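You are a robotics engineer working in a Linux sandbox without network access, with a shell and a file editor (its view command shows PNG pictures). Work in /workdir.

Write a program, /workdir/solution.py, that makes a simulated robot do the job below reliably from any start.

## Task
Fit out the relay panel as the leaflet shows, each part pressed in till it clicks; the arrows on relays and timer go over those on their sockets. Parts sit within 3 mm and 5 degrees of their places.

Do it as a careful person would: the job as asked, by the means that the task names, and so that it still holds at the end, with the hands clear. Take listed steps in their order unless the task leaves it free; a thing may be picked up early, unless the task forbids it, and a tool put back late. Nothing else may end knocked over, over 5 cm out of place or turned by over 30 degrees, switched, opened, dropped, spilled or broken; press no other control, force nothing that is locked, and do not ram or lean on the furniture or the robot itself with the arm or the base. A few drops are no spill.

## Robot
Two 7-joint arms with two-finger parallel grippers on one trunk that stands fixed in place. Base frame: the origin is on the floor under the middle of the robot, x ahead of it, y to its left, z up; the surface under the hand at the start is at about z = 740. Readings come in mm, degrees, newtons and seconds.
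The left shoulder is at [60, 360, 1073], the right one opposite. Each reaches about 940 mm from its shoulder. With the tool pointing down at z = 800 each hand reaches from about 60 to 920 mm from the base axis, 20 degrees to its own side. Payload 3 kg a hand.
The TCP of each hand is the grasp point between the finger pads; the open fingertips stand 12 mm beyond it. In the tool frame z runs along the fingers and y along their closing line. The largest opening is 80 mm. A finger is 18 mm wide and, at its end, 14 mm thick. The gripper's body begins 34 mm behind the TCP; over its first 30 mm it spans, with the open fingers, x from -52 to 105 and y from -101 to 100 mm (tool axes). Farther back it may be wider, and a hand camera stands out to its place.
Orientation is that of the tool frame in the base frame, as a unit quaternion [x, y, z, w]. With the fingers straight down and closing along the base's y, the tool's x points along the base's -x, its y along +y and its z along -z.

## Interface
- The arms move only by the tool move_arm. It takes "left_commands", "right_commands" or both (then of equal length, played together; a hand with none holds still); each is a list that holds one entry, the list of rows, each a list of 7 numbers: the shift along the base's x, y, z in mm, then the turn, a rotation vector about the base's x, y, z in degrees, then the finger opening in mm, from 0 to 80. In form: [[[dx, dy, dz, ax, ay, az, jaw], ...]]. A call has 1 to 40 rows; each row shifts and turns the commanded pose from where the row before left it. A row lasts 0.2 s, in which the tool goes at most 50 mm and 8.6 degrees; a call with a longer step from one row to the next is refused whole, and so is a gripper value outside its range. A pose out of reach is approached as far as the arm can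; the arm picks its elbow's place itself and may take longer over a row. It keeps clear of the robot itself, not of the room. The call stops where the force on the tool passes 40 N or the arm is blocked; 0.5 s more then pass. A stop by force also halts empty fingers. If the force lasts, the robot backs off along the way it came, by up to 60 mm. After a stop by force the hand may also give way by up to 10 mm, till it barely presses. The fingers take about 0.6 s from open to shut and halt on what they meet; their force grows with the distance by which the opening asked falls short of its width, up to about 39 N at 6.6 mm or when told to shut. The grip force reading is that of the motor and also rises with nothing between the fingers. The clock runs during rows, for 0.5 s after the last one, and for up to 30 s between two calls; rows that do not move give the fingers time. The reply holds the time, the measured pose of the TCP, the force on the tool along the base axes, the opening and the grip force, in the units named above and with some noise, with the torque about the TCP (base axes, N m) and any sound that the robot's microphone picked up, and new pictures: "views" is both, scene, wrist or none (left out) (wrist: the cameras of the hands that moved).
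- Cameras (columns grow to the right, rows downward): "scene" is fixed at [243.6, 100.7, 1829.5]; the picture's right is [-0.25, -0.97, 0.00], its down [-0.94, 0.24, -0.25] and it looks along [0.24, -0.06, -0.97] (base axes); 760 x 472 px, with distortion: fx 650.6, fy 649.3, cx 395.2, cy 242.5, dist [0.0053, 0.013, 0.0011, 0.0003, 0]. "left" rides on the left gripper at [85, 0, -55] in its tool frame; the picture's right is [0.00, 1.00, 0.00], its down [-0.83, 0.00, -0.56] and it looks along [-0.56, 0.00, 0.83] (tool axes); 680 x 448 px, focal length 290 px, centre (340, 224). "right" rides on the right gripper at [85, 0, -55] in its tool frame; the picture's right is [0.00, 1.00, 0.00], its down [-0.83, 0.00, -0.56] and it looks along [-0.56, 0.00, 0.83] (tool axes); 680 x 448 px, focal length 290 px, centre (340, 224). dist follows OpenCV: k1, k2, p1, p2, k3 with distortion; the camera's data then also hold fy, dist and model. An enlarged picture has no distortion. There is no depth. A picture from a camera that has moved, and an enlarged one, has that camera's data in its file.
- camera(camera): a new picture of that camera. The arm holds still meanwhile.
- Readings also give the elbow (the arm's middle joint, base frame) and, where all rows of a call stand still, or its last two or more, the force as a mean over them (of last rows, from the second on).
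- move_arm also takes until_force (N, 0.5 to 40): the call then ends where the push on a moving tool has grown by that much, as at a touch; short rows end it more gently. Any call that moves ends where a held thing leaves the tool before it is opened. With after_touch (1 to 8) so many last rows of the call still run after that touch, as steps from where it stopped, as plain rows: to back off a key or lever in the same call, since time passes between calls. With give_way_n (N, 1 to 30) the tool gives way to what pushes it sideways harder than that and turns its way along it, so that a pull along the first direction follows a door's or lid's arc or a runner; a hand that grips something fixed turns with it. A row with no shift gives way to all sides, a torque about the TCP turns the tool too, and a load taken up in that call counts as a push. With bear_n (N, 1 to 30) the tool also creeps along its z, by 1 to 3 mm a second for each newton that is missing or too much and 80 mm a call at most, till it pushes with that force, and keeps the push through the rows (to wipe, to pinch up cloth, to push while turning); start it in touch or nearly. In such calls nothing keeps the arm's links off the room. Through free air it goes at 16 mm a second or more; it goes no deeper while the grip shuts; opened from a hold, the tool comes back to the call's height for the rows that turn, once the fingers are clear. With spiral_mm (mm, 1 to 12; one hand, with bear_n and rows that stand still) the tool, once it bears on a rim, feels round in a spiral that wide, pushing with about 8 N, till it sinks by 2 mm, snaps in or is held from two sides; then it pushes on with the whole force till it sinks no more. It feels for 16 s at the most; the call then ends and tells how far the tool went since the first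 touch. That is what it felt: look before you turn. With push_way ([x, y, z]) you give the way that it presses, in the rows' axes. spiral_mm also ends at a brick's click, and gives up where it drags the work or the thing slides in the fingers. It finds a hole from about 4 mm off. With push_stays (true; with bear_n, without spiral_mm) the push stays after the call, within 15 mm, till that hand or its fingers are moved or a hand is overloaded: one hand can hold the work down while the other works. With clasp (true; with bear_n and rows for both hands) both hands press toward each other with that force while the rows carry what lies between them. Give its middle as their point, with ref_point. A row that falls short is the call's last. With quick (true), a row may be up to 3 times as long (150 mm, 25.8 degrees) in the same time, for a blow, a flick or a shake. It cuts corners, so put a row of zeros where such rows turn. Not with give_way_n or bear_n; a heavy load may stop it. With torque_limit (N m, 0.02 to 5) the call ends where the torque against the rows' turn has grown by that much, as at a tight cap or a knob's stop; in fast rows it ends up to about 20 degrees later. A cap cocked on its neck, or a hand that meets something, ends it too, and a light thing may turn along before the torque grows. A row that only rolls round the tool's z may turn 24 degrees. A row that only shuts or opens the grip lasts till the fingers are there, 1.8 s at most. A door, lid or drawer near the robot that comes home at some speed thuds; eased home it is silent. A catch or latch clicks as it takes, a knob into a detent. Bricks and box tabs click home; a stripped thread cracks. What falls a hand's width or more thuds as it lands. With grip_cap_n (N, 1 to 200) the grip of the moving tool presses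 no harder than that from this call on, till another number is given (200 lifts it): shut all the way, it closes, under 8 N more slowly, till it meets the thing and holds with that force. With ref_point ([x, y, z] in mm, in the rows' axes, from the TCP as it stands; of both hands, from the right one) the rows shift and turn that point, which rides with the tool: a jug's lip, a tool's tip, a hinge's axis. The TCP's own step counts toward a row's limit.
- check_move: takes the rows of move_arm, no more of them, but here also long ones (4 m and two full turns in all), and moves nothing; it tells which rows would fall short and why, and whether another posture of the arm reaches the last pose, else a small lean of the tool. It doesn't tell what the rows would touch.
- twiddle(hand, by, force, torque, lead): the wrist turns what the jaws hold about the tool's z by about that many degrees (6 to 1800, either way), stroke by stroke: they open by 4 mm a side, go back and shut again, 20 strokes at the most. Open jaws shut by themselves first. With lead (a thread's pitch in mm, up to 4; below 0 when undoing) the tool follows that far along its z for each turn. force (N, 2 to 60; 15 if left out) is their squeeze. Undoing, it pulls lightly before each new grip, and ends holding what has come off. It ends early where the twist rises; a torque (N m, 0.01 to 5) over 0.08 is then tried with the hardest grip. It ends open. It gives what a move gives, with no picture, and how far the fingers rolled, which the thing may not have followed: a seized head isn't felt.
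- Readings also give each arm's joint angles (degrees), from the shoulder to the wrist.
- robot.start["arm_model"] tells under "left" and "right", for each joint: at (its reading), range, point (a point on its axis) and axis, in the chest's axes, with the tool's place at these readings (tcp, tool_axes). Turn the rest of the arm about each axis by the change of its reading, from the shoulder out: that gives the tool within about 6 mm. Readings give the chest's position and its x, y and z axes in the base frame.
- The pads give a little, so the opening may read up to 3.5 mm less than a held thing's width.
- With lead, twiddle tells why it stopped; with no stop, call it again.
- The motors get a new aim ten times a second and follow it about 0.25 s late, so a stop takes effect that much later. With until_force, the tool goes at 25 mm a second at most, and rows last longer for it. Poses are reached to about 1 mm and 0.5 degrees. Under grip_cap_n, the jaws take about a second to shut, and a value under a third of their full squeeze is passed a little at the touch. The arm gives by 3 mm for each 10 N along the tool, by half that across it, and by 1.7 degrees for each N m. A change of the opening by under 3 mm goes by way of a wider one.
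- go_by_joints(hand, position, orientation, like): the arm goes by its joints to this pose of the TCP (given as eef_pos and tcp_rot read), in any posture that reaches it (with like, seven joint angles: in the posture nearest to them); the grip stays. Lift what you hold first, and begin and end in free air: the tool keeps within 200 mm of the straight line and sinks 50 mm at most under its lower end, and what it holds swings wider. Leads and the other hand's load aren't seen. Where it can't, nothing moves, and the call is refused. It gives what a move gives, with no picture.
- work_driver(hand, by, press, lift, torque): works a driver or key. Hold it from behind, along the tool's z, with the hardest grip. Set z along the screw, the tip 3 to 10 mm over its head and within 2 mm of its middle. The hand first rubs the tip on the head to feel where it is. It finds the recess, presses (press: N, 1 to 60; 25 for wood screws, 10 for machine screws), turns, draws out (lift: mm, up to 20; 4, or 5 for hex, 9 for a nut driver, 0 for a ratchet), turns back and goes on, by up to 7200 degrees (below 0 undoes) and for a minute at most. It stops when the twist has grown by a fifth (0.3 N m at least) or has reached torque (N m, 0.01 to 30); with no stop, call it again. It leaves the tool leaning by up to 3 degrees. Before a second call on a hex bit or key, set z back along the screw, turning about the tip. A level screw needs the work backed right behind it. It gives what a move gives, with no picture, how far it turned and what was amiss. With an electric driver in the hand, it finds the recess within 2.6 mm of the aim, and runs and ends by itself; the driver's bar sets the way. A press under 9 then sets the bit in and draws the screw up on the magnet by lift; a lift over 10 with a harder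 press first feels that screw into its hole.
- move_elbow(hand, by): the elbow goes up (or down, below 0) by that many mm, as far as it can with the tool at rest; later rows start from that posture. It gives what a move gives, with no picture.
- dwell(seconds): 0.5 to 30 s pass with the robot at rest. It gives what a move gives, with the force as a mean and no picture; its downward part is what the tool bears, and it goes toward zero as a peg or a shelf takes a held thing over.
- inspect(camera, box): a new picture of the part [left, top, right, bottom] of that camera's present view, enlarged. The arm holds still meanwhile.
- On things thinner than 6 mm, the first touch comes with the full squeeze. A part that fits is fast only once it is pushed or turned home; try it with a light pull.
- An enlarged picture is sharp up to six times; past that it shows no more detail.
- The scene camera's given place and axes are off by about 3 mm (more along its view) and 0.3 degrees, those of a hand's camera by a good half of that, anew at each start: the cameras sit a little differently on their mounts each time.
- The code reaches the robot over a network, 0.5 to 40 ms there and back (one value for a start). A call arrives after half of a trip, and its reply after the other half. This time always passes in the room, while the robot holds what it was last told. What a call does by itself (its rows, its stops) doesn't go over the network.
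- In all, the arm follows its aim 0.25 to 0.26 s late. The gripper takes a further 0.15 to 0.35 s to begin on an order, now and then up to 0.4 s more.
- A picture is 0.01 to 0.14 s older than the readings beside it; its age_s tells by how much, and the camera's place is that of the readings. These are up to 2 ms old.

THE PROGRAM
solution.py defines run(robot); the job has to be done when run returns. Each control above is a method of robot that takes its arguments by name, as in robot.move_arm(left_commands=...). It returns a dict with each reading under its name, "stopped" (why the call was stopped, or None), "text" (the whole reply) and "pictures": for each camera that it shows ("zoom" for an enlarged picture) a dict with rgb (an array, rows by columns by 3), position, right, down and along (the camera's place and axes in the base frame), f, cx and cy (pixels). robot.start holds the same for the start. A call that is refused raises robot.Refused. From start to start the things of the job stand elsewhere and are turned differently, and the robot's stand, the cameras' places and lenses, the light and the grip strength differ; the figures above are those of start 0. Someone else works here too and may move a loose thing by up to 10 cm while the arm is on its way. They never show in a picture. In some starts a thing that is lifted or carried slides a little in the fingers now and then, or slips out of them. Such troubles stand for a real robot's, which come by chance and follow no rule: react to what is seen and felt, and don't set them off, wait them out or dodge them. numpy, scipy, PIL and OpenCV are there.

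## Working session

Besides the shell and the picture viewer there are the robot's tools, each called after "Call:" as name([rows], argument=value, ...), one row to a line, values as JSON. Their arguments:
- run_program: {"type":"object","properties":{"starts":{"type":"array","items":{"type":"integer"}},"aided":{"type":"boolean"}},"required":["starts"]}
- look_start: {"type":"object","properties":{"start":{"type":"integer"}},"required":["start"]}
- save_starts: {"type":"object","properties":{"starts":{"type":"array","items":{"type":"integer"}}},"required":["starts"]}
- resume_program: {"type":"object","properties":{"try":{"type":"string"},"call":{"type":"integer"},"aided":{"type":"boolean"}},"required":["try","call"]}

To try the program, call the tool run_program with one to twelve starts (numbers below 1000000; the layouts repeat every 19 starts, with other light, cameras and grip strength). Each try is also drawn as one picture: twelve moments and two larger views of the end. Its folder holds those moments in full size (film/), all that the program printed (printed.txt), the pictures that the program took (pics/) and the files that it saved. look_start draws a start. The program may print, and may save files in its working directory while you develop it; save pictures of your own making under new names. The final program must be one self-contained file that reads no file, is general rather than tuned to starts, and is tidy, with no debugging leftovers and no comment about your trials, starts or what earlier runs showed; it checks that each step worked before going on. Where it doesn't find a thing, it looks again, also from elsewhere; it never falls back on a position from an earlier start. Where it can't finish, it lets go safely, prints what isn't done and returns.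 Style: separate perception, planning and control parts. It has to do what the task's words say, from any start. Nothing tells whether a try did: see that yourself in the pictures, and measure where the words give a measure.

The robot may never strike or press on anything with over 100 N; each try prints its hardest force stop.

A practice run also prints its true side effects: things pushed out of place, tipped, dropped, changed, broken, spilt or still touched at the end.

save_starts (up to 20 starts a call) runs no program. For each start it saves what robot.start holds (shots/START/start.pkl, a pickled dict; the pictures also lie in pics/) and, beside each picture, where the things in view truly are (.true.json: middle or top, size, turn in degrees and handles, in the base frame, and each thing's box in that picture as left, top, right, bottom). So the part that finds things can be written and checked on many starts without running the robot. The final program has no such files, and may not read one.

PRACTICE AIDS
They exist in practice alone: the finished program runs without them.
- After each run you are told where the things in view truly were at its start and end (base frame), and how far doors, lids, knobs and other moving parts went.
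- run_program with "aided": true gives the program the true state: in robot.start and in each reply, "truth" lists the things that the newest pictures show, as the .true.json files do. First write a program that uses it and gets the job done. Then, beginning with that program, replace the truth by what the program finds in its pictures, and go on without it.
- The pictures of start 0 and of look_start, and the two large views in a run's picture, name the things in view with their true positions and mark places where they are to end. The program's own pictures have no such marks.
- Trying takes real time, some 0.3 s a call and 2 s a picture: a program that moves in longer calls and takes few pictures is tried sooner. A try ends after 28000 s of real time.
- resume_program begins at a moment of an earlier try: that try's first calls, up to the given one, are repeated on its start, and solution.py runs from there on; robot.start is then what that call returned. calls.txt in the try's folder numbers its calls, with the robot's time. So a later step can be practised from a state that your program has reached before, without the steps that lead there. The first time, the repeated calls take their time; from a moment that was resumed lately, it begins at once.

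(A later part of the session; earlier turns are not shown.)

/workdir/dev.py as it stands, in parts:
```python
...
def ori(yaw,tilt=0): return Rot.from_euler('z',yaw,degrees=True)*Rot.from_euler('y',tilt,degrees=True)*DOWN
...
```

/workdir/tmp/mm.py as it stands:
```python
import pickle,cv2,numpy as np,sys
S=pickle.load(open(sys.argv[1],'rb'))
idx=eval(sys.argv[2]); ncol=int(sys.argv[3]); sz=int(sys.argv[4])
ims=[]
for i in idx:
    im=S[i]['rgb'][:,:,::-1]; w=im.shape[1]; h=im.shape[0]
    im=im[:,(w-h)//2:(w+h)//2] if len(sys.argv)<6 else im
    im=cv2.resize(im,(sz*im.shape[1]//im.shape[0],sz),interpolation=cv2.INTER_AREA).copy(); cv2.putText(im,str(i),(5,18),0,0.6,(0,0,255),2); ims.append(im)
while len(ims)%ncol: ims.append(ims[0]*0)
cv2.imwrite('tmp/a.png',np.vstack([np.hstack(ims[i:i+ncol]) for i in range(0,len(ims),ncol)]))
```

Call:
run_program(starts=[4], aided=true)

```text
start 4: the program ran to its end; ended at 163 s after 134 calls; force stops 1, the hardest at 40 N; side effects: none; picture: runs/005_start4/film.png
truly, at the start (base frame, mm): relay panel middle [533.0, -64.0, 759.0], turned -85.0 degrees; cartridge fuse middle [652.0, 93.0, 747.0], turned -65.0 degrees; cartridge fuse middle [726.0, 150.0, 757.0], turned -112.0 degrees; cartridge fuse middle [641.0, 352.0, 747.0], turned 169.0 degrees; fuse cover middle [686.0, 258.0, 775.0], turned 140.0 degrees; amber relay middle [658.0, -62.0, 771.0], turned -28.0 degrees; amber relay middle [781.0, -237.0, 771.0], turned 90.0 degrees; amber relay middle [605.0, -454.0, 771.0], turned 125.0 degrees; blue timer middle [738.0, -167.0, 757.0], turned 95.0 degrees; green terminal plug middle [758.0, -69.0, 754.0], turned 137.0 degrees; orange terminal plug middle [792.0, -323.0, 747.0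], turned -90.0 degrees; fuse board middle [624.0, 220.0, 750.0], turned -90.0 degrees; relay board middle [624.0, -340.0, 752.0], turned -90.0 degrees; relay panel leaflet middle [918.0, -16.0, 873.0], turned -88.0 degrees
truly, at the end (base frame, mm): relay panel middle [533.0, -63.0, 759.0], turned -85.0 degrees; cartridge fuse middle [524.0, 32.0, 773.0], turned -85.0 degrees; cartridge fuse middle [726.0, 150.0, 757.0], turned -112.0 degrees; cartridge fuse middle [641.0, 352.0, 747.0], turned 169.0 degrees; fuse cover middle [524.0, 32.0, 779.0], turned 95.0 degrees; amber relay middle [572.0, -114.0, 787.0], turned -84.0 degrees; amber relay middle [781.0, -237.0, 771.0], turned 90.0 degrees; amber relay middle [605.0, -454.0, 771.0], turned 125.0 degrees; blue timer middle [738.0, -167.0, 757.0], turned 95.0 degrees; green terminal plug middle [574.0, -176.0, 768.0], turned -84.0 degrees; orange terminal plug middle [792.0, -323.0, 747.0], turned -90.0 degrees; relay board middle [624.0, -340.0, 752.0], turned -90.0 degrees; relay panel leaflet middle [918.0, -16.0, 873.0], turned -88.0 degrees; fuse board middle [624.0, 220.0, 750.0], turned -90.0 degrees
 1, the hardest at 40 N']
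target [ 573.97999324 -176.69058643  781.        ]
144.0 [573.7, -175.9, 788.6] F [0.6, -0.9, -1.4] T [-0.03, 0.0, -0.01] w 14.1 g 32.7 stopped in row 7 (right hand): the force on the tool changed by as much as was asked; the commanded pose now lies on the row's line, as far along as the tool got ['stops so far: 1, the hardest at 40 N', "stopped in row 7 (right hand): the force on the tool changed by as much as was asked; the commanded pose now lies on the row's line, as far along as the tool got"]
145.1 [573.8, -176.0, 788.6] F [-0.5, 2.5, 2.3] T [0.1, 0.06, 0.01] w 14.1 g 33.2 None ['stops so far: 1, the hardest at 40 N']
146.2 [573.8, -176.1, 788.4] F [-1.8, 2.3, 3.8] T [0.06, 0.0, -0.01] w 14.1 g 32.9 None ['stops so far: 1, the hardest at 40 N']
147.3 [573.8, -175.9, 787.7] F [-1.6, 0.9, 5.9] T [0.02, 0.05, -0.01] w 14.1 g 33.1 None ['stops so far: 1, the hardest at 40 N']
148.5 [573.8, -175.6, 786.6] F [-2.1, -0.7, 8.0] T [-0.01, 0.06, 0.01] w 14.1 g 32.9 None ['stops so far: 1, the hardest at 40 N']
149.6 [573.8, -175.6, 786.4] F [-3.6, -1.7, 9.9] T [-0.03, 0.11, 0.01] w 14.1 g 32.6 None ['stops so far: 1, the hardest at 40 N']
150.7 [573.8, -175.6, 786.0] F [-3.2, -0.4, 11.6] T [-0.03, 0.11, 0.0] w 14.1 g 33.0 None ['stops so far: 1, the hardest at 40 N']
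151.8 [573.8, -175.8, 782.9] F [-3.4, 0.6, 9.9] T [0.01, 0.08, 0.02] w 14.1 g 32.8 None ['heard: snap', 'stops so far: 1, the hardest at 40 N']
152.9 [573.9, -175.7, 781.8] F [-3.3, -1.7, 10.7] T [0.06, 0.12, -0.03] w 14.1 g 32.6 None ['stops so far: 1, the hardest at 40 N']
154.0 [573.9, -175.7, 781.8] F [-2.8, -1.1, 14.5] T [0.04, 0.05, 0.02] w 14.1 g 33.1 None ['stops so far: 1, the hardest at 40 N']
155.1 [573.9, -175.7, 781.7] F [-3.1, -1.5, 15.9] T [0.07, 0.05, 0.01] w 14.1 g 32.9 None ['stops so far: 1, the hardest at 40 N']
156.2 [574.0, -175.8, 781.7] F [-5.1, -2.5, 21.7] T [0.09, 0.14, 0.01] w 14.1 g 33.0 None ['stops so far: 1, the hardest at 40 N']
157.3 [574.0, -175.8, 781.6] F [-7.3, -2.9, 26.5] T [0.08, 0.14, 0.01] w 14.1 g 33.4 None ['stops so far: 1, the hardest at 40 N']
158.4 [574.0, -175.8, 781.6] F [-7.6, -1.8, 28.3] T [0.11, 0.15, 0.0] w 14.1 g 32.8 None ['stops so far: 1, the hardest at 40 N']
159.5 [574.1, -175.8, 781.6] F [-9.4, -1.6, 27.8] T [0.12, 0.16, 0.01] w 14.1 g 32.9 None ['stops so far: 1, the hardest at 40 N']
161.9 [574.0, -175.8, 781.7] F [0.3, -0.6, -0.2] T [-0.01, 0.0, 0.01] w 22.4 g 0.1 None ['stops so far: 1, the hardest at 40 N']
```

```bash
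cd /workdir; cat runs/005_start4/printed.txt | cut -c1-330; python3 tmp/mm.py runs/005_start4/shots.pkl "range(12)" 3 300 1
```

```text
== fuse
10.6 [651.9, 93.1, 753.7] F [-0.3, 0.7, 0.3] T [-0.03, -0.02, 0.01] w 34.6 g 0.0 None []
11.9 [651.9, 93.1, 753.6] F [0.1, -1.0, 0.2] T [0.01, 0.01, 0.02] w 13.1 g 33.0 None []
13.4 [652.4, 92.1, 879.6] F [0.2, 0.9, -0.4] T [-0.03, 0.03, 0.01] w 13.1 g 32.5 None []
target [523.70296201  32.45343124 781.5       ]
22.1 [523.5, 31.5, 785.5] F [0.2, 0.6, -2.7] T [0.02, 0.02, -0.03] w 13.1 g 32.8 stopped in row 10 (left hand): the force on the tool changed by as much as was asked; the commanded pose now lies on the row's line, as far along as the tool got ["stopped in row 10 (left hand): the force on the tool changed by as much as was asked;
23.2 [523.5, 31.5, 785.5] F [3.3, -0.4, -0.8] T [0.01, 0.02, -0.05] w 13.1 g 33.6 None []
24.3 [523.5, 31.4, 785.1] F [3.0, 0.8, 3.1] T [-0.01, 0.01, -0.06] w 13.1 g 33.1 None []
25.4 [523.6, 31.2, 784.7] F [1.1, 1.6, 5.4] T [0.0, 0.02, -0.07] w 13.1 g 32.9 None []
26.5 [523.6, 31.2, 784.2] F [0.3, 2.3, 7.2] T [0.02, -0.02, -0.06] w 13.1 g 32.8 None []
27.6 [523.5, 31.2, 783.6] F [-0.4, 3.5, 10.2] T [0.02, -0.02, -0.06] w 13.1 g 33.0 None []
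28.7 [523.5, 31.2, 781.9] F [-1.0, 2.2, 9.5] T [0.01, -0.02, -0.07] w 13.1 g 33.5 None []
29.8 [523.5, 31.5, 780.8] F [0.3, 1.6, 7.9] T [0.01, -0.01, -0.06] w 13.1 g 33.5 None []
30.9 [523.5, 31.5, 779.5] F [2.7, 1.1, 7.2] T [-0.01, -0.05, -0.04] w 13.1 g 33.7 None ['heard: snap']
32.0 [523.5, 31.5, 779.4] F [-1.4, 2.0, 11.4] T [-0.03, 0.03, -0.07] w 13.1 g 32.7 None []
33.1 [523.6, 31.5, 779.4] F [-2.7, 2.7, 14.4] T [-0.04, 0.02, -0.05] w 13.1 g 33.1 None []
34.2 [523.6, 31.5, 779.3] F [-4.9, 5.8, 20.0] T [0.0, 0.03, -0.05] w 13.1 g 32.8 None []
35.3 [523.6, 31.5, 779.3] F [-6.9, 6.4, 25.3] T [0.04, 0.03, -0.05] w 13.1 g 33.0 None []
36.4 [523.6, 31.0, 778.1] F [-6.3, 6.4, 25.1] T [0.05, 0.06, -0.02] w 13.2 g 33.2 None []
37.5 [523.8, 30.5, 776.7] F [-5.3, 5.0, 25.5] T [0.01, 0.0, 0.0] w 13.0 g 33.1 None []
38.6 [523.8, 30.5, 776.7] F [-4.4, 4.3, 23.2] T [0.01, 0.03, -0.03] w 13.0 g 33.0 None []
40.6 [523.7, 30.5, 776.8] F [0.3, -0.2, 0.4] T [0.01, 0.0, 0.01] w 20.9 g 0.2 None []
== cover
53.0 [686.3, 258.2, 796.2] F [-0.2, -0.4, 2.5] T [-0.03, -0.01, 0.01] w 34.1 g 0.1 None []
54.3 [686.6, 258.0, 796.1] F [-0.4, -0.1, 2.0] T [-0.01, 0.03, 0.01] w 13.3 g 33.0 None []
55.6 [686.0, 259.0, 878.6] F [-0.1, -0.4, -1.6] T [0.0, -0.05, -0.02] w 13.3 g 33.0 None []
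target [523.70296201  32.45343124 798.        ]
66.6 [524.2, 32.3, 803.4] F [0.0, 0.7, -1.1] T [-0.02, 0.04, 0.0] w 13.3 g 33.1 stopped in row 19 (left hand): the force on the tool changed by as much as was asked; the commanded pose now lies on the row's line, as far along as the tool got ["stopped in row 19 (left hand): the force on the tool changed by as much as was asked; 
67.7 [524.6, 32.3, 803.0] F [-2.8, 0.5, 2.1] T [-0.1, 0.25, -0.1] w 13.3 g 33.4 None []
68.8 [524.3, 32.4, 802.8] F [-2.1, -0.9, 3.4] T [-0.17, 0.33, -0.06] w 13.3 g 33.0 None []
69.9 [524.1, 32.6, 800.2] F [-3.2, -2.1, 2.0] T [-0.13, 0.16, -0.05] w 13.3 g 32.9 None []
71.0 [523.8, 32.2, 799.4] F [-6.3, -0.7, 2.7] T [-0.07, -0.03, -0.13] w 13.3 g 33.4 None ['heard: snap']
72.1 [523.8, 32.2, 799.4] F [-6.1, 0.9, 7.1] T [-0.05, -0.02, -0.11] w 13.3 g 33.1 None []
73.2 [523.8, 32.2, 799.3] F [-6.5, 3.3, 11.1] T [0.03, 0.05, -0.16] w 13.3 g 33.0 None []
74.3 [523.8, 32.1, 799.3] F [-6.3, 3.1, 13.9] T [-0.03, 0.1, -0.16] w 13.3 g 32.8 None []
75.4 [523.8, 32.1, 799.3] F [-7.3, 3.8, 18.1] T [-0.04, 0.12, -0.13] w 13.3 g 33.2 None []
76.5 [523.8, 32.1, 799.3] F [-9.4, 5.0, 23.1] T [0.01, 0.17, -0.12] w 13.3 g 32.7 None []
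77.7 [523.8, 32.1, 799.3] F [-9.4, 2.6, 24.6] T [0.01, 0.24, -0.09] w 13.3 g 33.5 None []
78.8 [523.8, 32.1, 799.3] F [-11.4, 7.9, 30.0] T [0.07, 0.25, -0.12] w 13.3 g 33.0 None []
79.9 [523.8, 32.1, 799.3] F [-9.3, 5.8, 24.7] T [0.02, 0.16, -0.14] w 13.3 g 32.9 None []
82.0 [523.9, 32.2, 799.4] F [0.8, 0.5, 0.5] T [-0.01, -0.03, 0.02] w 21.6 g 0.1 None []
left hand would fall short: row 1 (row 1: the arm is stretched; short by 129.0 mm and 0.0 degrees; no clear posture reaches the last pose from here)
left hand would fall short: row 1 (row 1: joint 7 at its end (1 is at the shoulder); short by 0.0 mm and 47.0 degrees; another posture of the arm reaches the last pose)
== relay
95.2 [659.0, -61.9, 793.4] F [1.3, -0.5, -0.1] T [-0.01, 0.01, -0.04] w 54.1 g 0.1 None []
96.8 [659.0, -62.0, 793.5] F [-0.1, 0.3, 1.1] T [-0.03, 0.02, 0.02] w 33.7 g 33.0 None []
98.1 [657.6, -61.4, 878.9] F [1.1, 0.4, -0.7] T [-0.05, -0.01, 0.0] w 33.7 g 33.5 None []
target [ 572.01914138 -114.59263913  810.        ]
107.0 [572.9, -114.1, 821.1] F [-0.9, -0.3, -0.3] T [0.0, 0.01, -0.01] w 33.7 g 33.4 stopped in row 8 (right hand): the force on the tool changed by as much as was asked; the commanded pose now lies on the row's line, as far along as the tool got ["stopped in row 8 (right hand): the force on the tool changed by as much as was as
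108.2 [572.7, -114.1, 821.1] F [-3.2, -3.4, 4.4] T [-0.17, 0.18, -0.03] w 33.7 g 33.4 None []
109.3 [572.5, -114.3, 821.0] F [-2.9, -1.6, 6.1] T [-0.08, 0.16, 0.0] w 33.7 g 33.1 None []
110.4 [572.7, -114.1, 821.0] F [-5.8, -3.9, 8.8] T [-0.19, 0.29, 0.02] w 33.7 g 32.8 None []
111.5 [572.5, -114.2, 820.9] F [-5.5, -4.9, 13.6] T [-0.18, 0.26, -0.04] w 33.7 g 33.0 None []
112.6 [572.5, -114.2, 820.8] F [-6.1, -5.5, 16.9] T [-0.21, 0.33, 0.03] w 33.7 g 32.5 None []
113.7 [572.6, -114.3, 820.7] F [-9.3, -4.6, 20.1] T [-0.16, 0.43, 0.01] w 33.7 g 32.9 None []
114.8 [572.5, -114.4, 820.3] F [-9.2, -4.3, 22.0] T [-0.13, 0.41, 0.02] w 33.7 g 32.9 None []
115.9 [572.4, -114.2, 820.2] F [-9.7, -6.7, 24.3] T [-0.31, 0.4, 0.03] w 33.7 g 32.7 None []
117.0 [572.4, -114.1, 820.0] F [-9.7, -6.1, 26.0] T [-0.31, 0.42, 0.02] w 33.7 g 32.8 None []
118.1 [572.7, -113.7, 819.7] F [-9.8, -6.4, 30.0] T [-0.25, 0.46, 0.0] w 33.8 g 33.2 None []
118.9 [572.3, -114.6, 807.4] F [0.7, -3.6, 0.6] T [0.01, -0.06, 0.05] w 33.8 g 33.2 stopped in row 2 (right hand): the force on the tool passed its limit at 40 N (the readings are from after the stop); the commanded pose is now the measured one ['heard: snap', 'stops so far: 1, the hardest at 40 N', 'stopped in row 2 (right hand
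120.2 [572.0, -113.5, 807.5] F [-0.4, 1.1, -0.2] T [0.01, -0.04, 0.04] w 40.7 g 0.1 None ['stops so far: 1, the hardest at 40 N']
== green
129.3 [757.5, -69.6, 768.6] F [0.4, -0.4, 0.6] T [-0.01, -0.04, 0.02] w 35.0 g 0.1 None ['stops so far: 1, the hardest at 40 N']
131.0 [757.5, -69.6, 768.7] F [-0.8, -0.2, 1.2] T [-0.04, -0.02, -0.01] w 14.1 g 33.4 None ['stops so far: 1, the hardest at 40 N']
132.5 [759.0, -69.5, 880.4] F [0.1, 0.2, 0.0] T [0.03, 0.0, 0.04] w 14.1 g 32.6 None ['stops so far: 1, the hardest at 40 N']
target [ 573.97999324 -176.69058643  781.        ]
144.0 [573.7, -175.9, 788.6] F [0.6, -0.9, -1.4] T [-0.03, 0.0, -0.01] w 14.1 g 32.7 stopped in row 7 (right hand): the force on the tool changed by as much as was asked; the commanded pose now lies on the row's line, as far along as the tool got ['stops so far: 1, the hardest at 40 N', "stopped in row 7 (right hand): the force 
145.1 [573.8, -176.0, 788.6] F [-0.5, 2.5, 2.3] T [0.1, 0.06, 0.01] w 14.1 g 33.2 None ['stops so far: 1, the hardest at 40 N']
146.2 [573.8, -176.1, 788.4] F [-1.8, 2.3, 3.8] T [0.06, 0.0, -0.01] w 14.1 g 32.9 None ['stops so far: 1, the hardest at 40 N']
147.3 [573.8, -175.9, 787.7] F [-1.6, 0.9, 5.9] T [0.02, 0.05, -0.01] w 14.1 g 33.1 None ['stops so far: 1, the hardest at 40 N']
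148.5 [573.8, -175.6, 786.6] F [-2.1, -0.7, 8.0] T [-0.01, 0.06, 0.01] w 14.1 g 32.9 None ['stops so far: 1, the hardest at 40 N']
149.6 [573.8, -175.6, 786.4] F [-3.6, -1.7, 9.9] T [-0.03, 0.11, 0.01] w 14.1 g 32.6 None ['stops so far: 1, the hardest at 40 N']
150.7 [573.8, -175.6, 786.0] F [-3.2, -0.4, 11.6] T [-0.03, 0.11, 0.0] w 14.1 g 33.0 None ['stops so far: 1, the hardest at 40 N']
151.8 [573.8, -175.8, 782.9] F [-3.4, 0.6, 9.9] T [0.01, 0.08, 0.02] w 14.1 g 32.8 None ['heard: snap', 'stops so far: 1, the hardest at 40 N']
152.9 [573.9, -175.7, 781.8] F [-3.3, -1.7, 10.7] T [0.06, 0.12, -0.03] w 14.1 g 32.6 None ['stops so far: 1, the hardest at 40 N']
154.0 [573.9, -175.7, 781.8] F [-2.8, -1.1, 14.5] T [0.04, 0.05, 0.02] w 14.1 g 33.1 None ['stops so far: 1, the hardest at 40 N']
155.1 [573.9, -175.7, 781.7] F [-3.1, -1.5, 15.9] T [0.07, 0.05, 0.01] w 14.1 g 32.9 None ['stops so far: 1, the hardest at 40 N']
156.2 [574.0, -175.8, 781.7] F [-5.1, -2.5, 21.7] T [0.09, 0.14, 0.01] w 14.1 g 33.0 None ['stops so far: 1, the hardest at 40 N']
157.3 [574.0, -175.8, 781.6] F [-7.3, -2.9, 26.5] T [0.08, 0.14, 0.01] w 14.1 g 33.4 None ['stops so far: 1, the hardest at 40 N']
158.4 [574.0, -175.8, 781.6] F [-7.6, -1.8, 28.3] T [0.11, 0.15, 0.0] w 14.1 g 32.8 None ['stops so far: 1, the hardest at 40 N']
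159.5 [574.1, -175.8, 781.6] F [-9.4, -1.6, 27.8] T [0.12, 0.16, 0.01] w 14.1 g 32.9 None ['stops so far: 1, the hardest at 40 N']
161.9 [574.0, -175.8, 781.7] F [0.3, -0.6, -0.2] T [-0.01, 0.0, 0.01] w 22.4 g 0.1 None ['stops so far: 1, the hardest at 40 N']
```

View /workdir/tmp/a.png

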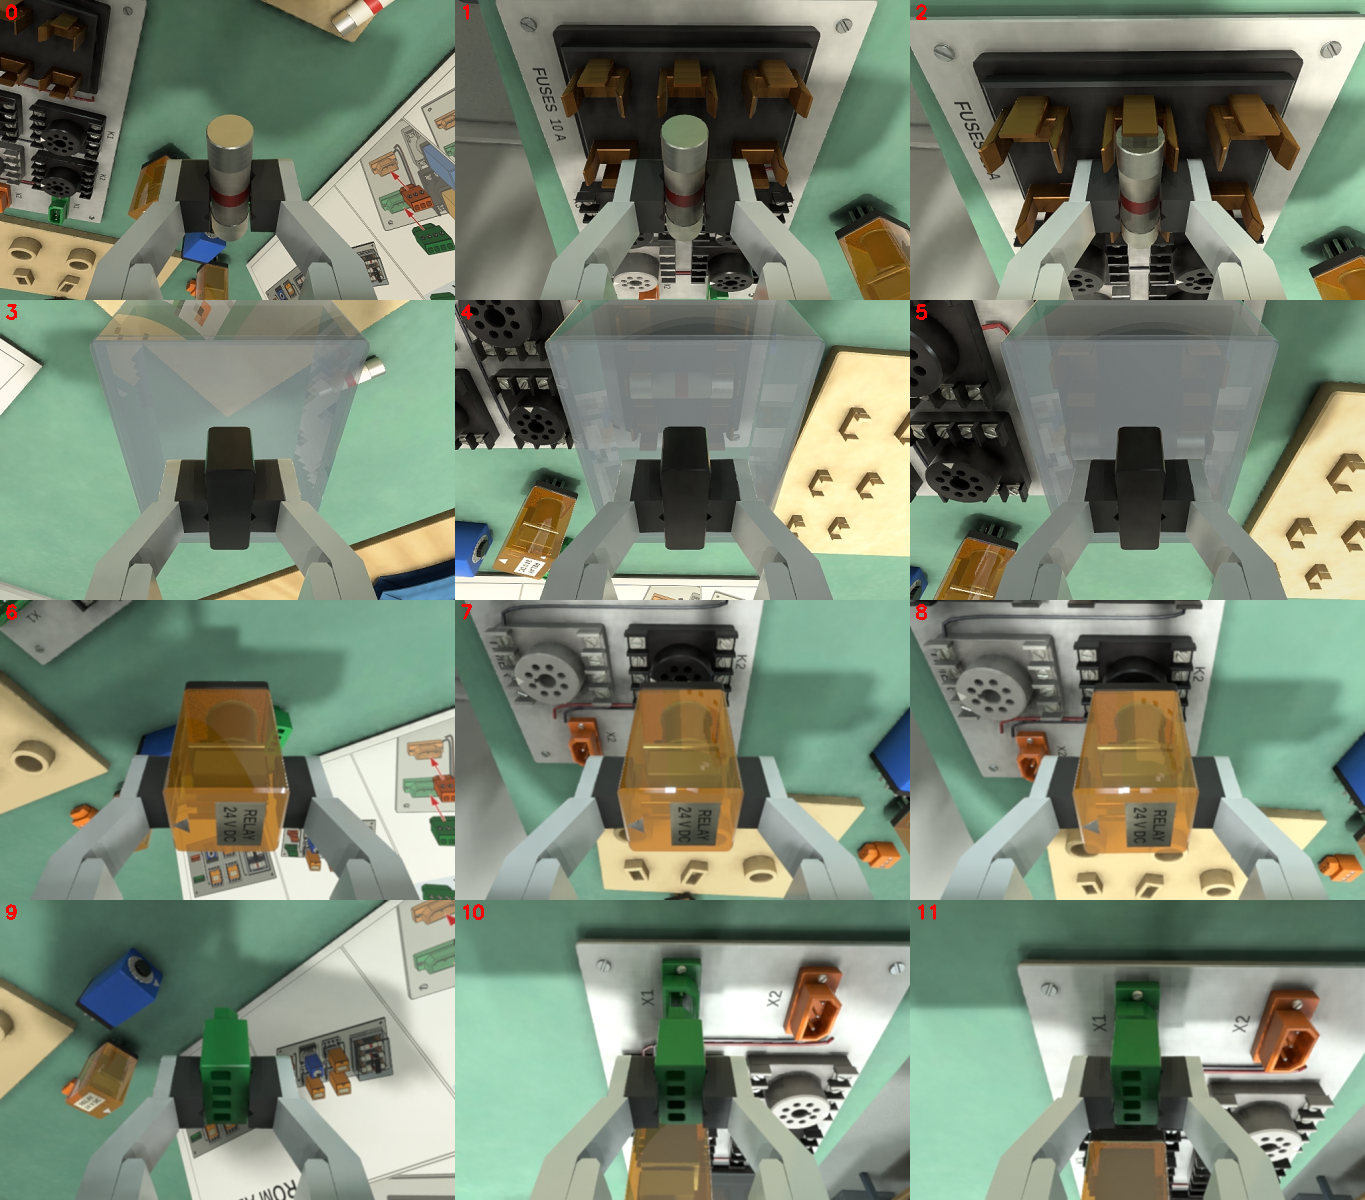

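```bash
cd /workdir; cat > solution.py <<'E'
import sys,os,time; sys.path.insert(0,'/workdir')
from dev import *
def run(robot):
    st=robot.start; h='right'
    P=np.array(st[h+'_eef_pos']); R=Rot.from_quat(st[h+'_tcp_rot'])
    def err(st): return np.round(np.array(st[h+'_eef_pos'])-P,1), np.round((Rot.from_quat(st[h+'_tcp_rot'])*R.inv()).as_rotvec(degrees=True),2)
    def go(p,R1,ease,tag=''):
        nonlocal P,R
        d=np.array(p)-P; rv=(R1*R.inv()).as_rotvec(degrees=True)
        n=int(max(1,np.ceil(np.linalg.norm(d)/45),np.ceil(np.linalg.norm(rv)/8)))
        w=np.ones(n)
        if ease: w=np.r_[w,.5,.2,.05]
        w/=w.sum(); t0=time.time()
        st=robot.move_arm(right_commands=[[[*map(float,d*k),*map(float,rv*k),80] for k in w]])
        P=np.array(p,float);R=R1
        e1=err(st); t1=time.time(); s2=robot.dwell(seconds=.5); e2=err(s2)
        print(tag,ease,len(w),round(t1-t0,2),*e1,'|',*e2,st['stopped'] or '',st[h+'_joint angles']); return st
    for ease in(0,1):
        for p,y in [([600,-300,900],0),([600,-60,900],0),([450,-200,880],60),([450,-200,850],60),([720,-300,880],-40)]: go(p,ori(y),ease)
    for d in([.5,0,0],[.5,0,0],[0,.5,0],[0,.5,0],[0,-1,0],[-1,0,0],[0,0,-.5],[0,0,-.5]): go(P+d,R,0,str(d))
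    go([550,-300,900],ori(90),1); go([550,-300,900],ori(90,57),1); go([550,-300,900],ori(90,-33),1); go([550,-300,900],ori(0,0),1);go([550,-300,900],ori(0,57),1); go([550,-300,900],ori(0,0),1)
    st=go([900,-100,900],ori(0,0),1); print([l for l in st['text'].split('\n') if not l.startswith(('left_','right_','chest'))], [k for k in st if not k.startswith(('left_','right_'))])
    t0=time.time(); robot.camera(camera='right'); t1=time.time(); r=robot.inspect(camera='right',box=[100.5,100.25,200.5,200.25]); print(t1-t0,time.time()-t1,{k:v for k,v in r['pictures']['zoom'].items() if k!='rgb'},list(r))
    print(robot.check_move(right_commands=[[[-100,0,0,0,0,0,50]]]))
E
```

```text
(no output)
```

Call:
run_program(starts=[4], aided=true)

```text
start 4: the program ran to its end; ended at 75 s after 53 calls; force stops 0; side effects: none; picture: runs/006_start4/film.png
truly, at the start (base frame, mm): relay panel middle [533.0, -64.0, 759.0], turned -85.0 degrees; cartridge fuse middle [652.0, 93.0, 747.0], turned -65.0 degrees; cartridge fuse middle [726.0, 150.0, 757.0], turned -112.0 degrees; cartridge fuse middle [641.0, 352.0, 747.0], turned 169.0 degrees; fuse cover middle [686.0, 258.0, 775.0], turned 140.0 degrees; amber relay middle [658.0, -62.0, 771.0], turned -28.0 degrees; amber relay middle [781.0, -237.0, 771.0], turned 90.0 degrees; amber relay middle [605.0, -454.0, 771.0], turned 125.0 degrees; blue timer middle [738.0, -167.0, 757.0], turned 95.0 degrees; green terminal plug middle [758.0, -69.0, 754.0], turned 137.0 degrees; orange terminal plug middle [792.0, -323.0, 747.0], turned -90.0 degrees; fuse board middle [624.0, 220.0, 750.0], turned -90.0 degrees; relay board middle [624.0, -340.0, 752.0], turned -90.0 degrees; relay panel leaflet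 middle [918.0, -16.0, 873.0], turned -88.0 degrees
truly, at the end (base frame, mm): relay panel middle [533.0, -64.0, 759.0], turned -85.0 degrees; cartridge fuse middle [652.0, 93.0, 747.0], turned -65.0 degrees; cartridge fuse middle [726.0, 150.0, 757.0], turned -112.0 degrees; cartridge fuse middle [641.0, 352.0, 747.0], turned 169.0 degrees; fuse cover middle [686.0, 258.0, 775.0], turned 140.0 degrees; amber relay middle [658.0, -62.0, 771.0], turned -28.0 degrees; amber relay middle [781.0, -237.0, 771.0], turned 90.0 degrees; amber relay middle [605.0, -454.0, 771.0], turned 125.0 degrees; blue timer middle [738.0, -167.0, 757.0], turned 95.0 degrees; green terminal plug middle [758.0, -69.0, 754.0], turned 137.0 degrees; orange terminal plug middle [792.0, -323.0, 747.0], turned -90.0 degrees; relay panel leaflet middle [918.0, -16.0, 873.0], turned -88.0 degrees; fuse board middle [624.0, 220.0, 750.0], turned -90.0 degrees; relay board middle [624.0, -340.0, 752.0], turned -90.0 degrees
tures']
0.8682253360748291 0.6985676288604736 {'position': array([ 750.1, -138.3,  954.4]), 'right': array([9.0e-04, 1.0e+00, 2.9e-03]), 'down': array([ 0.8267, -0.0023,  0.5626]), 'along': array([ 0.5626,  0.0018, -0.8267]), 'f': 1299.7, 'cx': 1189.0, 'cy': 554.6, 'age_s': 0.041} ['stopped', 'text', '4.48 times; it has an f, cx and cy of its own', 'truth', 'pictures']
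{'stopped': None, 'text': 'every row is in reach', 'every row is in reach': '', 'truth': [{'name': 'relay panel', 'centre': [533.0, -64.0, 759.0], 'size': [290.0, 150.0, 38.0], 'yaw': -85.0, 'tilt': 0, 'foot_top_z': [740.0, 778.0]}, {'name': 'cartridge fuse', 'centre': [652.0, 93.0, 747.0], 'size': [51.0, 14.0, 14.0], 'yaw': -65.0, 'tilt': 0, 'foot_top_z': [740.0, 754.0]}, {'name': 'cartridge fuse', 'centre': [726.0, 150.0, 757.0], 'size': [51.0, 14.0, 14.0], 'yaw': -112.0, 'tilt': 0, 'foot_top_z': [750.0, 764.0]}, {'name': 'cartridge fuse', 'centre': [641.0, 352.0, 747.0], 'size': [51.0, 14.0, 14.0], 'yaw': 169.0, 'tilt': 0, 'foot_top_z': [740.0, 754.0]}, {'name': 'fuse cover', 'centre': [686.0, 258.0, 775.0], 'size': [74.0, 104.0, 51.0], 'yaw': 140.0, 'tilt': 0, 'foot_top_z': [750.0, 801.0]}, {'name': 'amber relay', 'centre': [658.0, -62.0, 771.0], 'size': [34.0, 34.0, 63.0], 'yaw': -28.0, 'tilt': 0, 'foot_top_z': [740.0, 803.0]}, {'name': 'amber relay', 'centre': [781.0, -237.0, 771.0], 'size': [34.0, 34.0, 63.0], 'yaw': 90.0, 'tilt': 0, 'foot_top_z': [740.0, 803.0]}, {'name': 'amber relay', 'centre': [605.0, -454.0, 771.0], 'size': [34.0, 34.0, 63.0], 'yaw': 125.0, 'tilt': 0, 'foot_top_z': [740.0, 803.0]}, {'name': 'blue timer', 'centre': [738.0, -167.0, 757.0], 'size': [34.0, 34.0, 67.0], 'yaw': 95.0, 'tilt': 90, 'foot_top_z': [740.0, 774.0]}, {'name': 'green terminal plug', 'centre': [758.0, -69.0, 754.0], 'size': [32.0, 15.0, 29.0], 'yaw': 137.0, 'tilt': 0, 'foot_top_z': [740.0, 769.0]}, {'name': 'orange terminal plug', 'centre': [792.0, -323.0, 747.0], 'size': [25.0, 15.0, 29.0], 'yaw': -90.0, 'tilt': 90, 'foot_top_z': [740.0, 755.0]}, {'name': 'relay panel leaflet', 'centre': [918.0, -16.0, 873.0], 'size': [420.0, 193.0, 265.0], 'yaw': -88.0, 'tilt': 0, 'foot_top_z':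 [740.0, 1005.0]}, {'name': 'fuse board', 'centre': [624.0, 220.0, 750.0], 'size': [200.0, 230.0, 21.0], 'yaw': -90.0, 'tilt': 0, 'foot_top_z': [740.0, 761.0]}, {'name': 'relay board', 'centre': [624.0, -340.0, 752.0], 'size': [200.0, 230.0, 24.0], 'yaw': -90.0, 'tilt': 0, 'foot_top_z': [740.0, 764.0]}], 'pictures': {}}
```

```bash
cd /workdir; head -20 runs/006_start4/printed.txt | sed 's/  */ /g'
```

```text
 0 4 0.78 [-0.9 -1.4 1.5] [0. 0.11 0.11] | [-1. -1.4 1.6] [0. 0. 0.] [2.8, 13.4, 3.4, 128.7, -1.2, 38.0, 7.0]
 0 6 0.77 [-0.5 0. -0.4] [-0.23 0.11 0. ] | [-0.6 0. -0.5] [0. 0. 0.] [20.3, 24.5, 9.3, 112.0, -5.7, 44.0, 33.0]
 0 8 1.13 [ 0.3 -0.9 0.2] [-0.1 -0.06 0.26] | [ 0.3 -0.8 0.2] [-0.21 0.14 0.1 ] [6.5, 0.0, 15.7, 152.4, -0.3, 27.7, -37.9]
 0 1 0.46 [ 0.8 0. -0.1] [-0.21 0.14 0.1 ] | [-0.1 -0.3 -0.4] [-0.21 0.14 0.1 ] [6.5, 5.5, 15.0, 152.1, -4.2, 22.8, -34.7]
 0 13 1.24 [ 1.1 -0.3 0.3] [ 0.08 0.22 -0.24] | [ 1. -0.2 0.3] [0. 0. 0.01] [9.8, 33.2, -5.2, 100.5, 4.0, 46.6, 42.9]
 1 8 0.93 [-0.1 0.1 0.7] [ 0. -0.23 0. ] | [0. 0.1 0.4] [ 0. -0.23 0. ] [5.2, 13.6, 1.2, 128.7, -0.5, 37.5, 6.7]
 1 9 1.0 [-1.1 -0.3 0.3] [-0.11 -0.23 -0.11] | [-1.1 -0.6 0.4] [ 0. -0.23 -0.11] [22.0, 24.1, 7.4, 112.4, -4.6, 43.6, 32.2]
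 1 11 1.33 [-0.1 0.9 0.5] [-0.14 -0.21 -0.1 ] | [0. 1. 0.4] [-0.14 -0.21 -0.1 ] [9.1, -0.1, 13.4, 152.5, -0.4, 27.5, -37.1]
 1 4 0.7 [ 0.1 0.3 -0.5] [-0.14 -0.21 -0.1 ] | [ 0.1 0.3 -0.4] [-0.14 -0.21 -0.1 ] [9.0, 5.4, 12.7, 152.4, -3.7, 22.3, -34.8]
 1 16 1.46 [-0.7 0.1 0.2] [0.19 0.18 0.23] | [-0.8 0.1 0. ] [0.19 0.18 0.23] [11.1, 33.0, -6.6, 101.0, 5.2, 46.4, 41.8]
[0.5, 0, 0] 0 1 0.64 [-0.2 0.2 0.2] [0.19 0.18 0.23] | [-0.2 0.2 0.2] [0.19 0.18 0.23] [11.1, 33.1, -6.6, 100.8, 5.2, 46.5, 41.8]
[0.5, 0, 0] 0 1 0.41 [-0.7 0.2 0.2] [0.19 0.18 0.23] | [-0.7 0.2 0.2] [0.19 0.18 0.23] [11.1, 33.1, -6.6, 100.8, 5.2, 46.5, 41.8]
[0, 0.5, 0] 0 1 0.36 [ 0.3 -0.4 -0.2] [0.19 0.18 0.23] | [ 0.4 -0.4 0. ] [0.19 0.18 0.23] [11.1, 33.3, -6.6, 100.5, 5.2, 46.6, 41.8]
[0, 0.5, 0] 0 1 0.6 [ 0.4 -0.9 -0.1] [0.19 0.18 0.23] | [ 0.4 -0.9 -0.1] [0.19 0.18 0.23] [11.1, 33.3, -6.6, 100.5, 5.2, 46.6, 41.8]
[0, -1, 0] 0 1 0.44 [ 0.4 -0.5 0.3] [0.19 0.18 0.23] | [ 0.3 -0.5 0.2] [0.19 0.18 0.23] [11.0, 33.3, -6.6, 100.5, 5.2, 46.6, 41.7]
[-1, 0, 0] 0 1 0.37 [ 0.5 -0.8 1.2] [0.04 0.11 0.23] | [ 0.4 -0.9 0.5] [0.19 0.18 0.23] [11.1, 33.0, -6.7, 100.8, 5.2, 46.5, 41.7]
[0, 0, -0.5] 0 1 0.65 [-0.5 -1. 0.8] [0.19 0.18 0.23] | [-0.5 -1. 0.8] [0.19 0.18 0.23] [11.1, 33.0, -6.7, 101.0, 5.2, 46.4, 41.7]
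[0, 0, -0.5] 0 1 0.39 [-0.6 -1. 0.6] [0.19 0.18 0.23] | [-0.6 -1. 0.6] [0.19 0.18 0.23] [11.0, 33.1, -6.6, 101.0, 5.2, 46.3, 41.6]
 1 20 1.86 [-1. -0.2 0.2] [ 0.08 -0.08 0. ] | [-0.9 -0.2 0.2] [ 0.08 -0.08 0. ] [-6.8, 7.0, 13.6, 138.8, -2.7, 34.3, -81.2]
 1 11 1.15 [-0.5 -0.1 0.2] [-0.12 -0.14 0.08] | [-0.5 -0.2 0.3] [-0.12 0. 0. ] [14.8, 21.4, 9.4, 122.9, -54.9, 78.2, -31.9]
```

```bash
cd /workdir; sed -n 21,27p runs/006_start4/printed.txt | sed 's/  */ /g' | cut -c1-900; python3 - <<'E'
import pickle,numpy as np
from scipy.spatial.transform import Rotation as Rot
for s in (0,5,11):
    d=pickle.load(open(f'shots/{s}/start.pkl','rb'))
    for h in('left','right'):
        m=d['arm_model'][h]; P=np.array(m['point']); print(h,m['at'],np.round(np.linalg.norm(np.diff(np.r_[P,[m['tcp']]],axis=0),axis=1),1),P[0],d['chest position'],m['range'][6], d[h+'_eef_pos'])
E
```

```text
 1 15 1.41 [-0.9 -0.1 1. ] [ 0.13 -0.21 -0.15] | [-0.7 -0.2 0.9] [ 0.1 -0.08 -0.02] [-19.3, 9.6, 18.5, 136.2, 45.2, 44.9, -126.5]
 1 15 1.46 [-0.3 -0.4 -0.2] [ 0. -0.11 0.23] | [-0.3 -0.4 -0.2] [ 0.11 -0.11 0.23] [-1.1, 7.0, 8.0, 138.6, -1.7, 34.3, 8.0]
 1 11 1.38 [-0.9 0.8 0.3] [-0.05 -0.18 -0.1 ] | [-1. 0.8 0.3] [-0.05 -0.18 -0.1 ] [-0.9, 40.0, 7.3, 89.1, 1.5, 107.7, 7.0]
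 1 11 1.09 [-0.6 0.1 1.1] [ 0.23 0.23 -0.11] | [-0.6 0.1 0.9] [ 0.11 0.34 -0.11] [-0.7, 6.8, 7.5, 138.5, -1.2, 35.0, 7.9]
 1 12 1.35 [-64.7 -37.1 -2.1] [ 0.11 0. -0.11] | [-64.7 -37.2 -1.6] [ 0.11 0. -0.11] [14.3, 73.6, 6.4, 25.4, -6.1, 81.1, 17.2]
['time: 73.5', 'right hand out of reach, approached as far as the arm can: row 9 (row 9: the arm is stretched; short by 43.0 mm and 0.0 degrees)', "right joints allow a turn about the tool's z of: [100.0, -230.0]"] ['stopped', 'text', 'time', 'right hand out of reach, approached as far as the arm can', "right joints allow a turn about the tool's z of", 'chest position', 'chest axes', 'truth', 'pictures']
0.8682253360748291 0.6985676288604736 {'position': array([ 750.1, -138.3, 954.4]), 'right': array([9.0e-04, 1.0e+00, 2.9e-03]), 'down': array([ 0.8267, -0.0023, 0.5626]), 'along': array([ 0.5626, 0.0018, -0.8267]), 'f': 1299.7, 'cx': 1189.0, 'cy': 554.6, 'age_s': 0.041} ['stopped', 'text', '4.48 times; it has an f, cx and cy of its own', 'truth', 'pictures']
left [3.51, -24.64, 3.41, 147.25, 1.69, 57.36, 5.7] [  0.  316.   82.5 392.8   0.  138.5 100. ] [ 60. 360.   0.] [-0.0, -0.2, 1072.9] [-209.0, 119.0] [456.3, 310.9, 1049.7]
right [15.59, 19.12, 4.81, 101.01, -1.82, 59.94, 21.05] [  0.  316.   82.6 392.7   0.  138.6 100. ] [  60. -360.    0.] [-0.0, -0.2, 1072.9] [-209.0, 119.0] [664.4, -141.4, 1016.7]
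left [11.45, -15.14, 7.67, 134.68, 2.3, 60.35, 17.74] [  0.  316.   82.6 392.8   0.  138.5 100. ] [ 60. 360.   0.] [-0.2, -0.1, 1073.2] [-209.0, 119.0] [493.9, 206.3, 1074.0]
right [10.23, -16.54, 8.78, 138.35, 2.94, 58.06, 17.08] [  0.  316.   82.4 392.8   0.  138.6 100. ] [  60. -360.    0.] [-0.2, -0.1, 1073.2] [-209.0, 119.0] [482.1, -211.1, 1058.7]
left [27.24, -6.98, 6.23, 128.35, 0.89, 58.6, 33.0] [  0.  316.   82.5 392.8   0.  138.5 100. ] [ 60. 360.   0.] [0.1, 0.0, 1073.1] [-209.0, 119.0] [478.2, 81.8, 1059.9]
right [2.12, -31.56, 4.7, 146.83, 2.72, 64.67, 4.93] [  0.  316.   82.5 392.8   0.  138.5 100. ] [  60. -360.    0.] [0.1, 0.0, 1073.1] [-209.0, 119.0] [432.7, -312.0, 1088.4]
```

```bash
mkdir -p /workdir/src && cd /workdir && cat > src/p0_head.py <<'E'
"""Fits out the relay panel: fuses, cover, relays, timer and plugs, in the leaflet's order.

Lengths are in mm, angles in degrees, forces in newtons. A pose is a 4 x 4 matrix.
The parts of this file: geometry, models of the things, perception, planning, control, the job.
"""
import itertools
from dataclasses import dataclass, field

import cv2
import numpy as np
from scipy.spatial.transform import Rotation


class Trouble(Exception):
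    """A step did not work out."""
E
cat > src/p1_geometry.py <<'E'
# ======================================================================================
# Geometry
# ======================================================================================

X, Y, Z = np.eye(3)


def shift(x=0.0, y=0.0, z=0.0):
    pose = np.eye(4)
    pose[:3, 3] = x, y, z
    return pose


def turn(axis, degrees=1.0):
    """The pose turned by the rotation vector axis * degrees."""
    pose = np.eye(4)
    pose[:3, :3] = Rotation.from_rotvec(np.multiply(axis, degrees), degrees=True).as_matrix()
    return pose


def inverse(pose):
    return np.linalg.inv(pose)


def carry(pose, points):
    return np.asarray(points) @ pose[:3, :3].T + pose[:3, 3]


def unit(vectors):
    return vectors / (np.linalg.norm(vectors, axis=-1, keepdims=True) + 1e-12)


def angle_between(a, b):
    return np.degrees(np.arccos(np.clip(np.dot(unit(a), unit(b)), -1, 1)))


def wrap(degrees):
    return (degrees + 180.0) % 360.0 - 180.0


def heading(vector):
    return np.degrees(np.arctan2(vector[1], vector[0]))


def step_between(a, b):
    """Shift and rotation vector, in base axes, that take pose a to pose b."""
    rotation = Rotation.from_matrix(b[:3, :3] @ a[:3, :3].T)
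    return np.r_[b[:3, 3] - a[:3, 3], rotation.as_rotvec(degrees=True)]


def stepped(pose, step):
    """The pose shifted, and turned about its own origin, by a step in base axes."""
    result = turn(step[3:]) @ pose
    result[:3, 3] = pose[:3, 3] + step[:3]
    return result


def gap_between(a, b):
    """Distance and angle between two poses."""
    step = step_between(a, b)
    return np.linalg.norm(step[:3]), np.linalg.norm(step[3:])


def placed(pose, position):
    return shift(*(position - pose[:3, 3])) @ pose


def levelled(pose):
    """The pose turned the least way that makes one of its axes vertical."""
    k = np.argmax(np.abs(pose[2, :3]))
    up = pose[:3, k] * np.sign(pose[2, k])
    return stepped(pose, np.r_[0, 0, 0, unit(np.cross(up, Z)) * angle_between(up, Z)])


def grid(*ranges):
    return np.stack(np.meshgrid(*ranges, indexing="ij"), -1).reshape(-1, len(ranges))
E
cat > tmp/kin.py <<'E'
import numpy as np
exec(open('/workdir/src/p0_head.py').read()); exec(open('/workdir/src/p1_geometry.py').read())
DOWN=turn(Y,180)
def tool(p,yaw=0,tilt=0): return shift(*p)@turn(Z,yaw)@turn(Y,tilt)@DOWN
def posture(S,sign,T):
    z=T[:3,2]; knuckle=T[:3,3]-207*z
    fore=unit(knuckle-S)*[1,1,0]-.7*Z
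    for _ in range(6):
        out=unit(fore-z*(fore@z)); wrist=knuckle-88*out
        span=np.linalg.norm(wrist-S); line=(wrist-S)/span
        bend=np.arccos(np.clip((span**2+392.8**2-326.6**2)/(2*span*392.8),-1,1))+np.radians(12.1)
        below=unit(line*line[2]-Z)
        fore=line*np.cos(bend)+below*np.sin(bend)
    side=np.cross(Z,line); j5=angle_between(np.cross(z,fore)*-1,side)
    j7=sign*np.degrees(np.arctan2(out@T[:3,1],-out@T[:3,0]))
    return span,j5,angle_between(fore,z),j7,wrist
if __name__=='__main__':
    S=np.array([60,-360,1073.])
    for p,y,t,j in [([600,-300,900],0,0,[128.7,-1.2,38,7]),([450,-200,850],60,0,[152.1,-4.2,22.8,-34.7]),([720,-300,880],-40,0,[100.5,4,46.6,42.9]),([550,-300,900],90,57,[122.9,-54.9,78.2,-31.9]),([550,-300,900],90,-33,[136.2,45.2,44.9,-126.5]),([550,-300,900],0,57,[89.1,1.5,107.7,7]),([835,-137,898],0,0,[25.4,-6.1,81.1,17.2])]:
        r=posture(S,1,tool(p,y,t)); print(np.round(r[:4],1),np.round(r[4]),j)
E
python3 tmp/kin.py
```

```text
[456.6   0.   37.7   6.3] [ 513. -310. 1107.] [128.7, -1.2, 38, 7]
[333.9   0.   22.5 -37.7] [ 369. -233. 1057.] [152.1, -4.2, 22.8, -34.7]
[574.9   0.   46.1  45.2] [ 632. -308. 1087.] [100.5, 4, 46.6, 42.9]
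[482.1  52.4  75.8 -33.5] [ 501. -166. 1074.] [122.9, -54.9, 78.2, -31.9]
[ 422.2   48.2   47.  -128.4] [ 481. -367. 1103.] [136.2, 45.2, 44.9, -126.5]
[618.3   4.4 108.2   4.1] [ 676. -306. 1086.] [89.1, 1.5, 107.7, 7]
[719.2   0.   79.1  16.1] [ 750. -161. 1105.] [25.4, -6.1, 81.1, 17.2]
```

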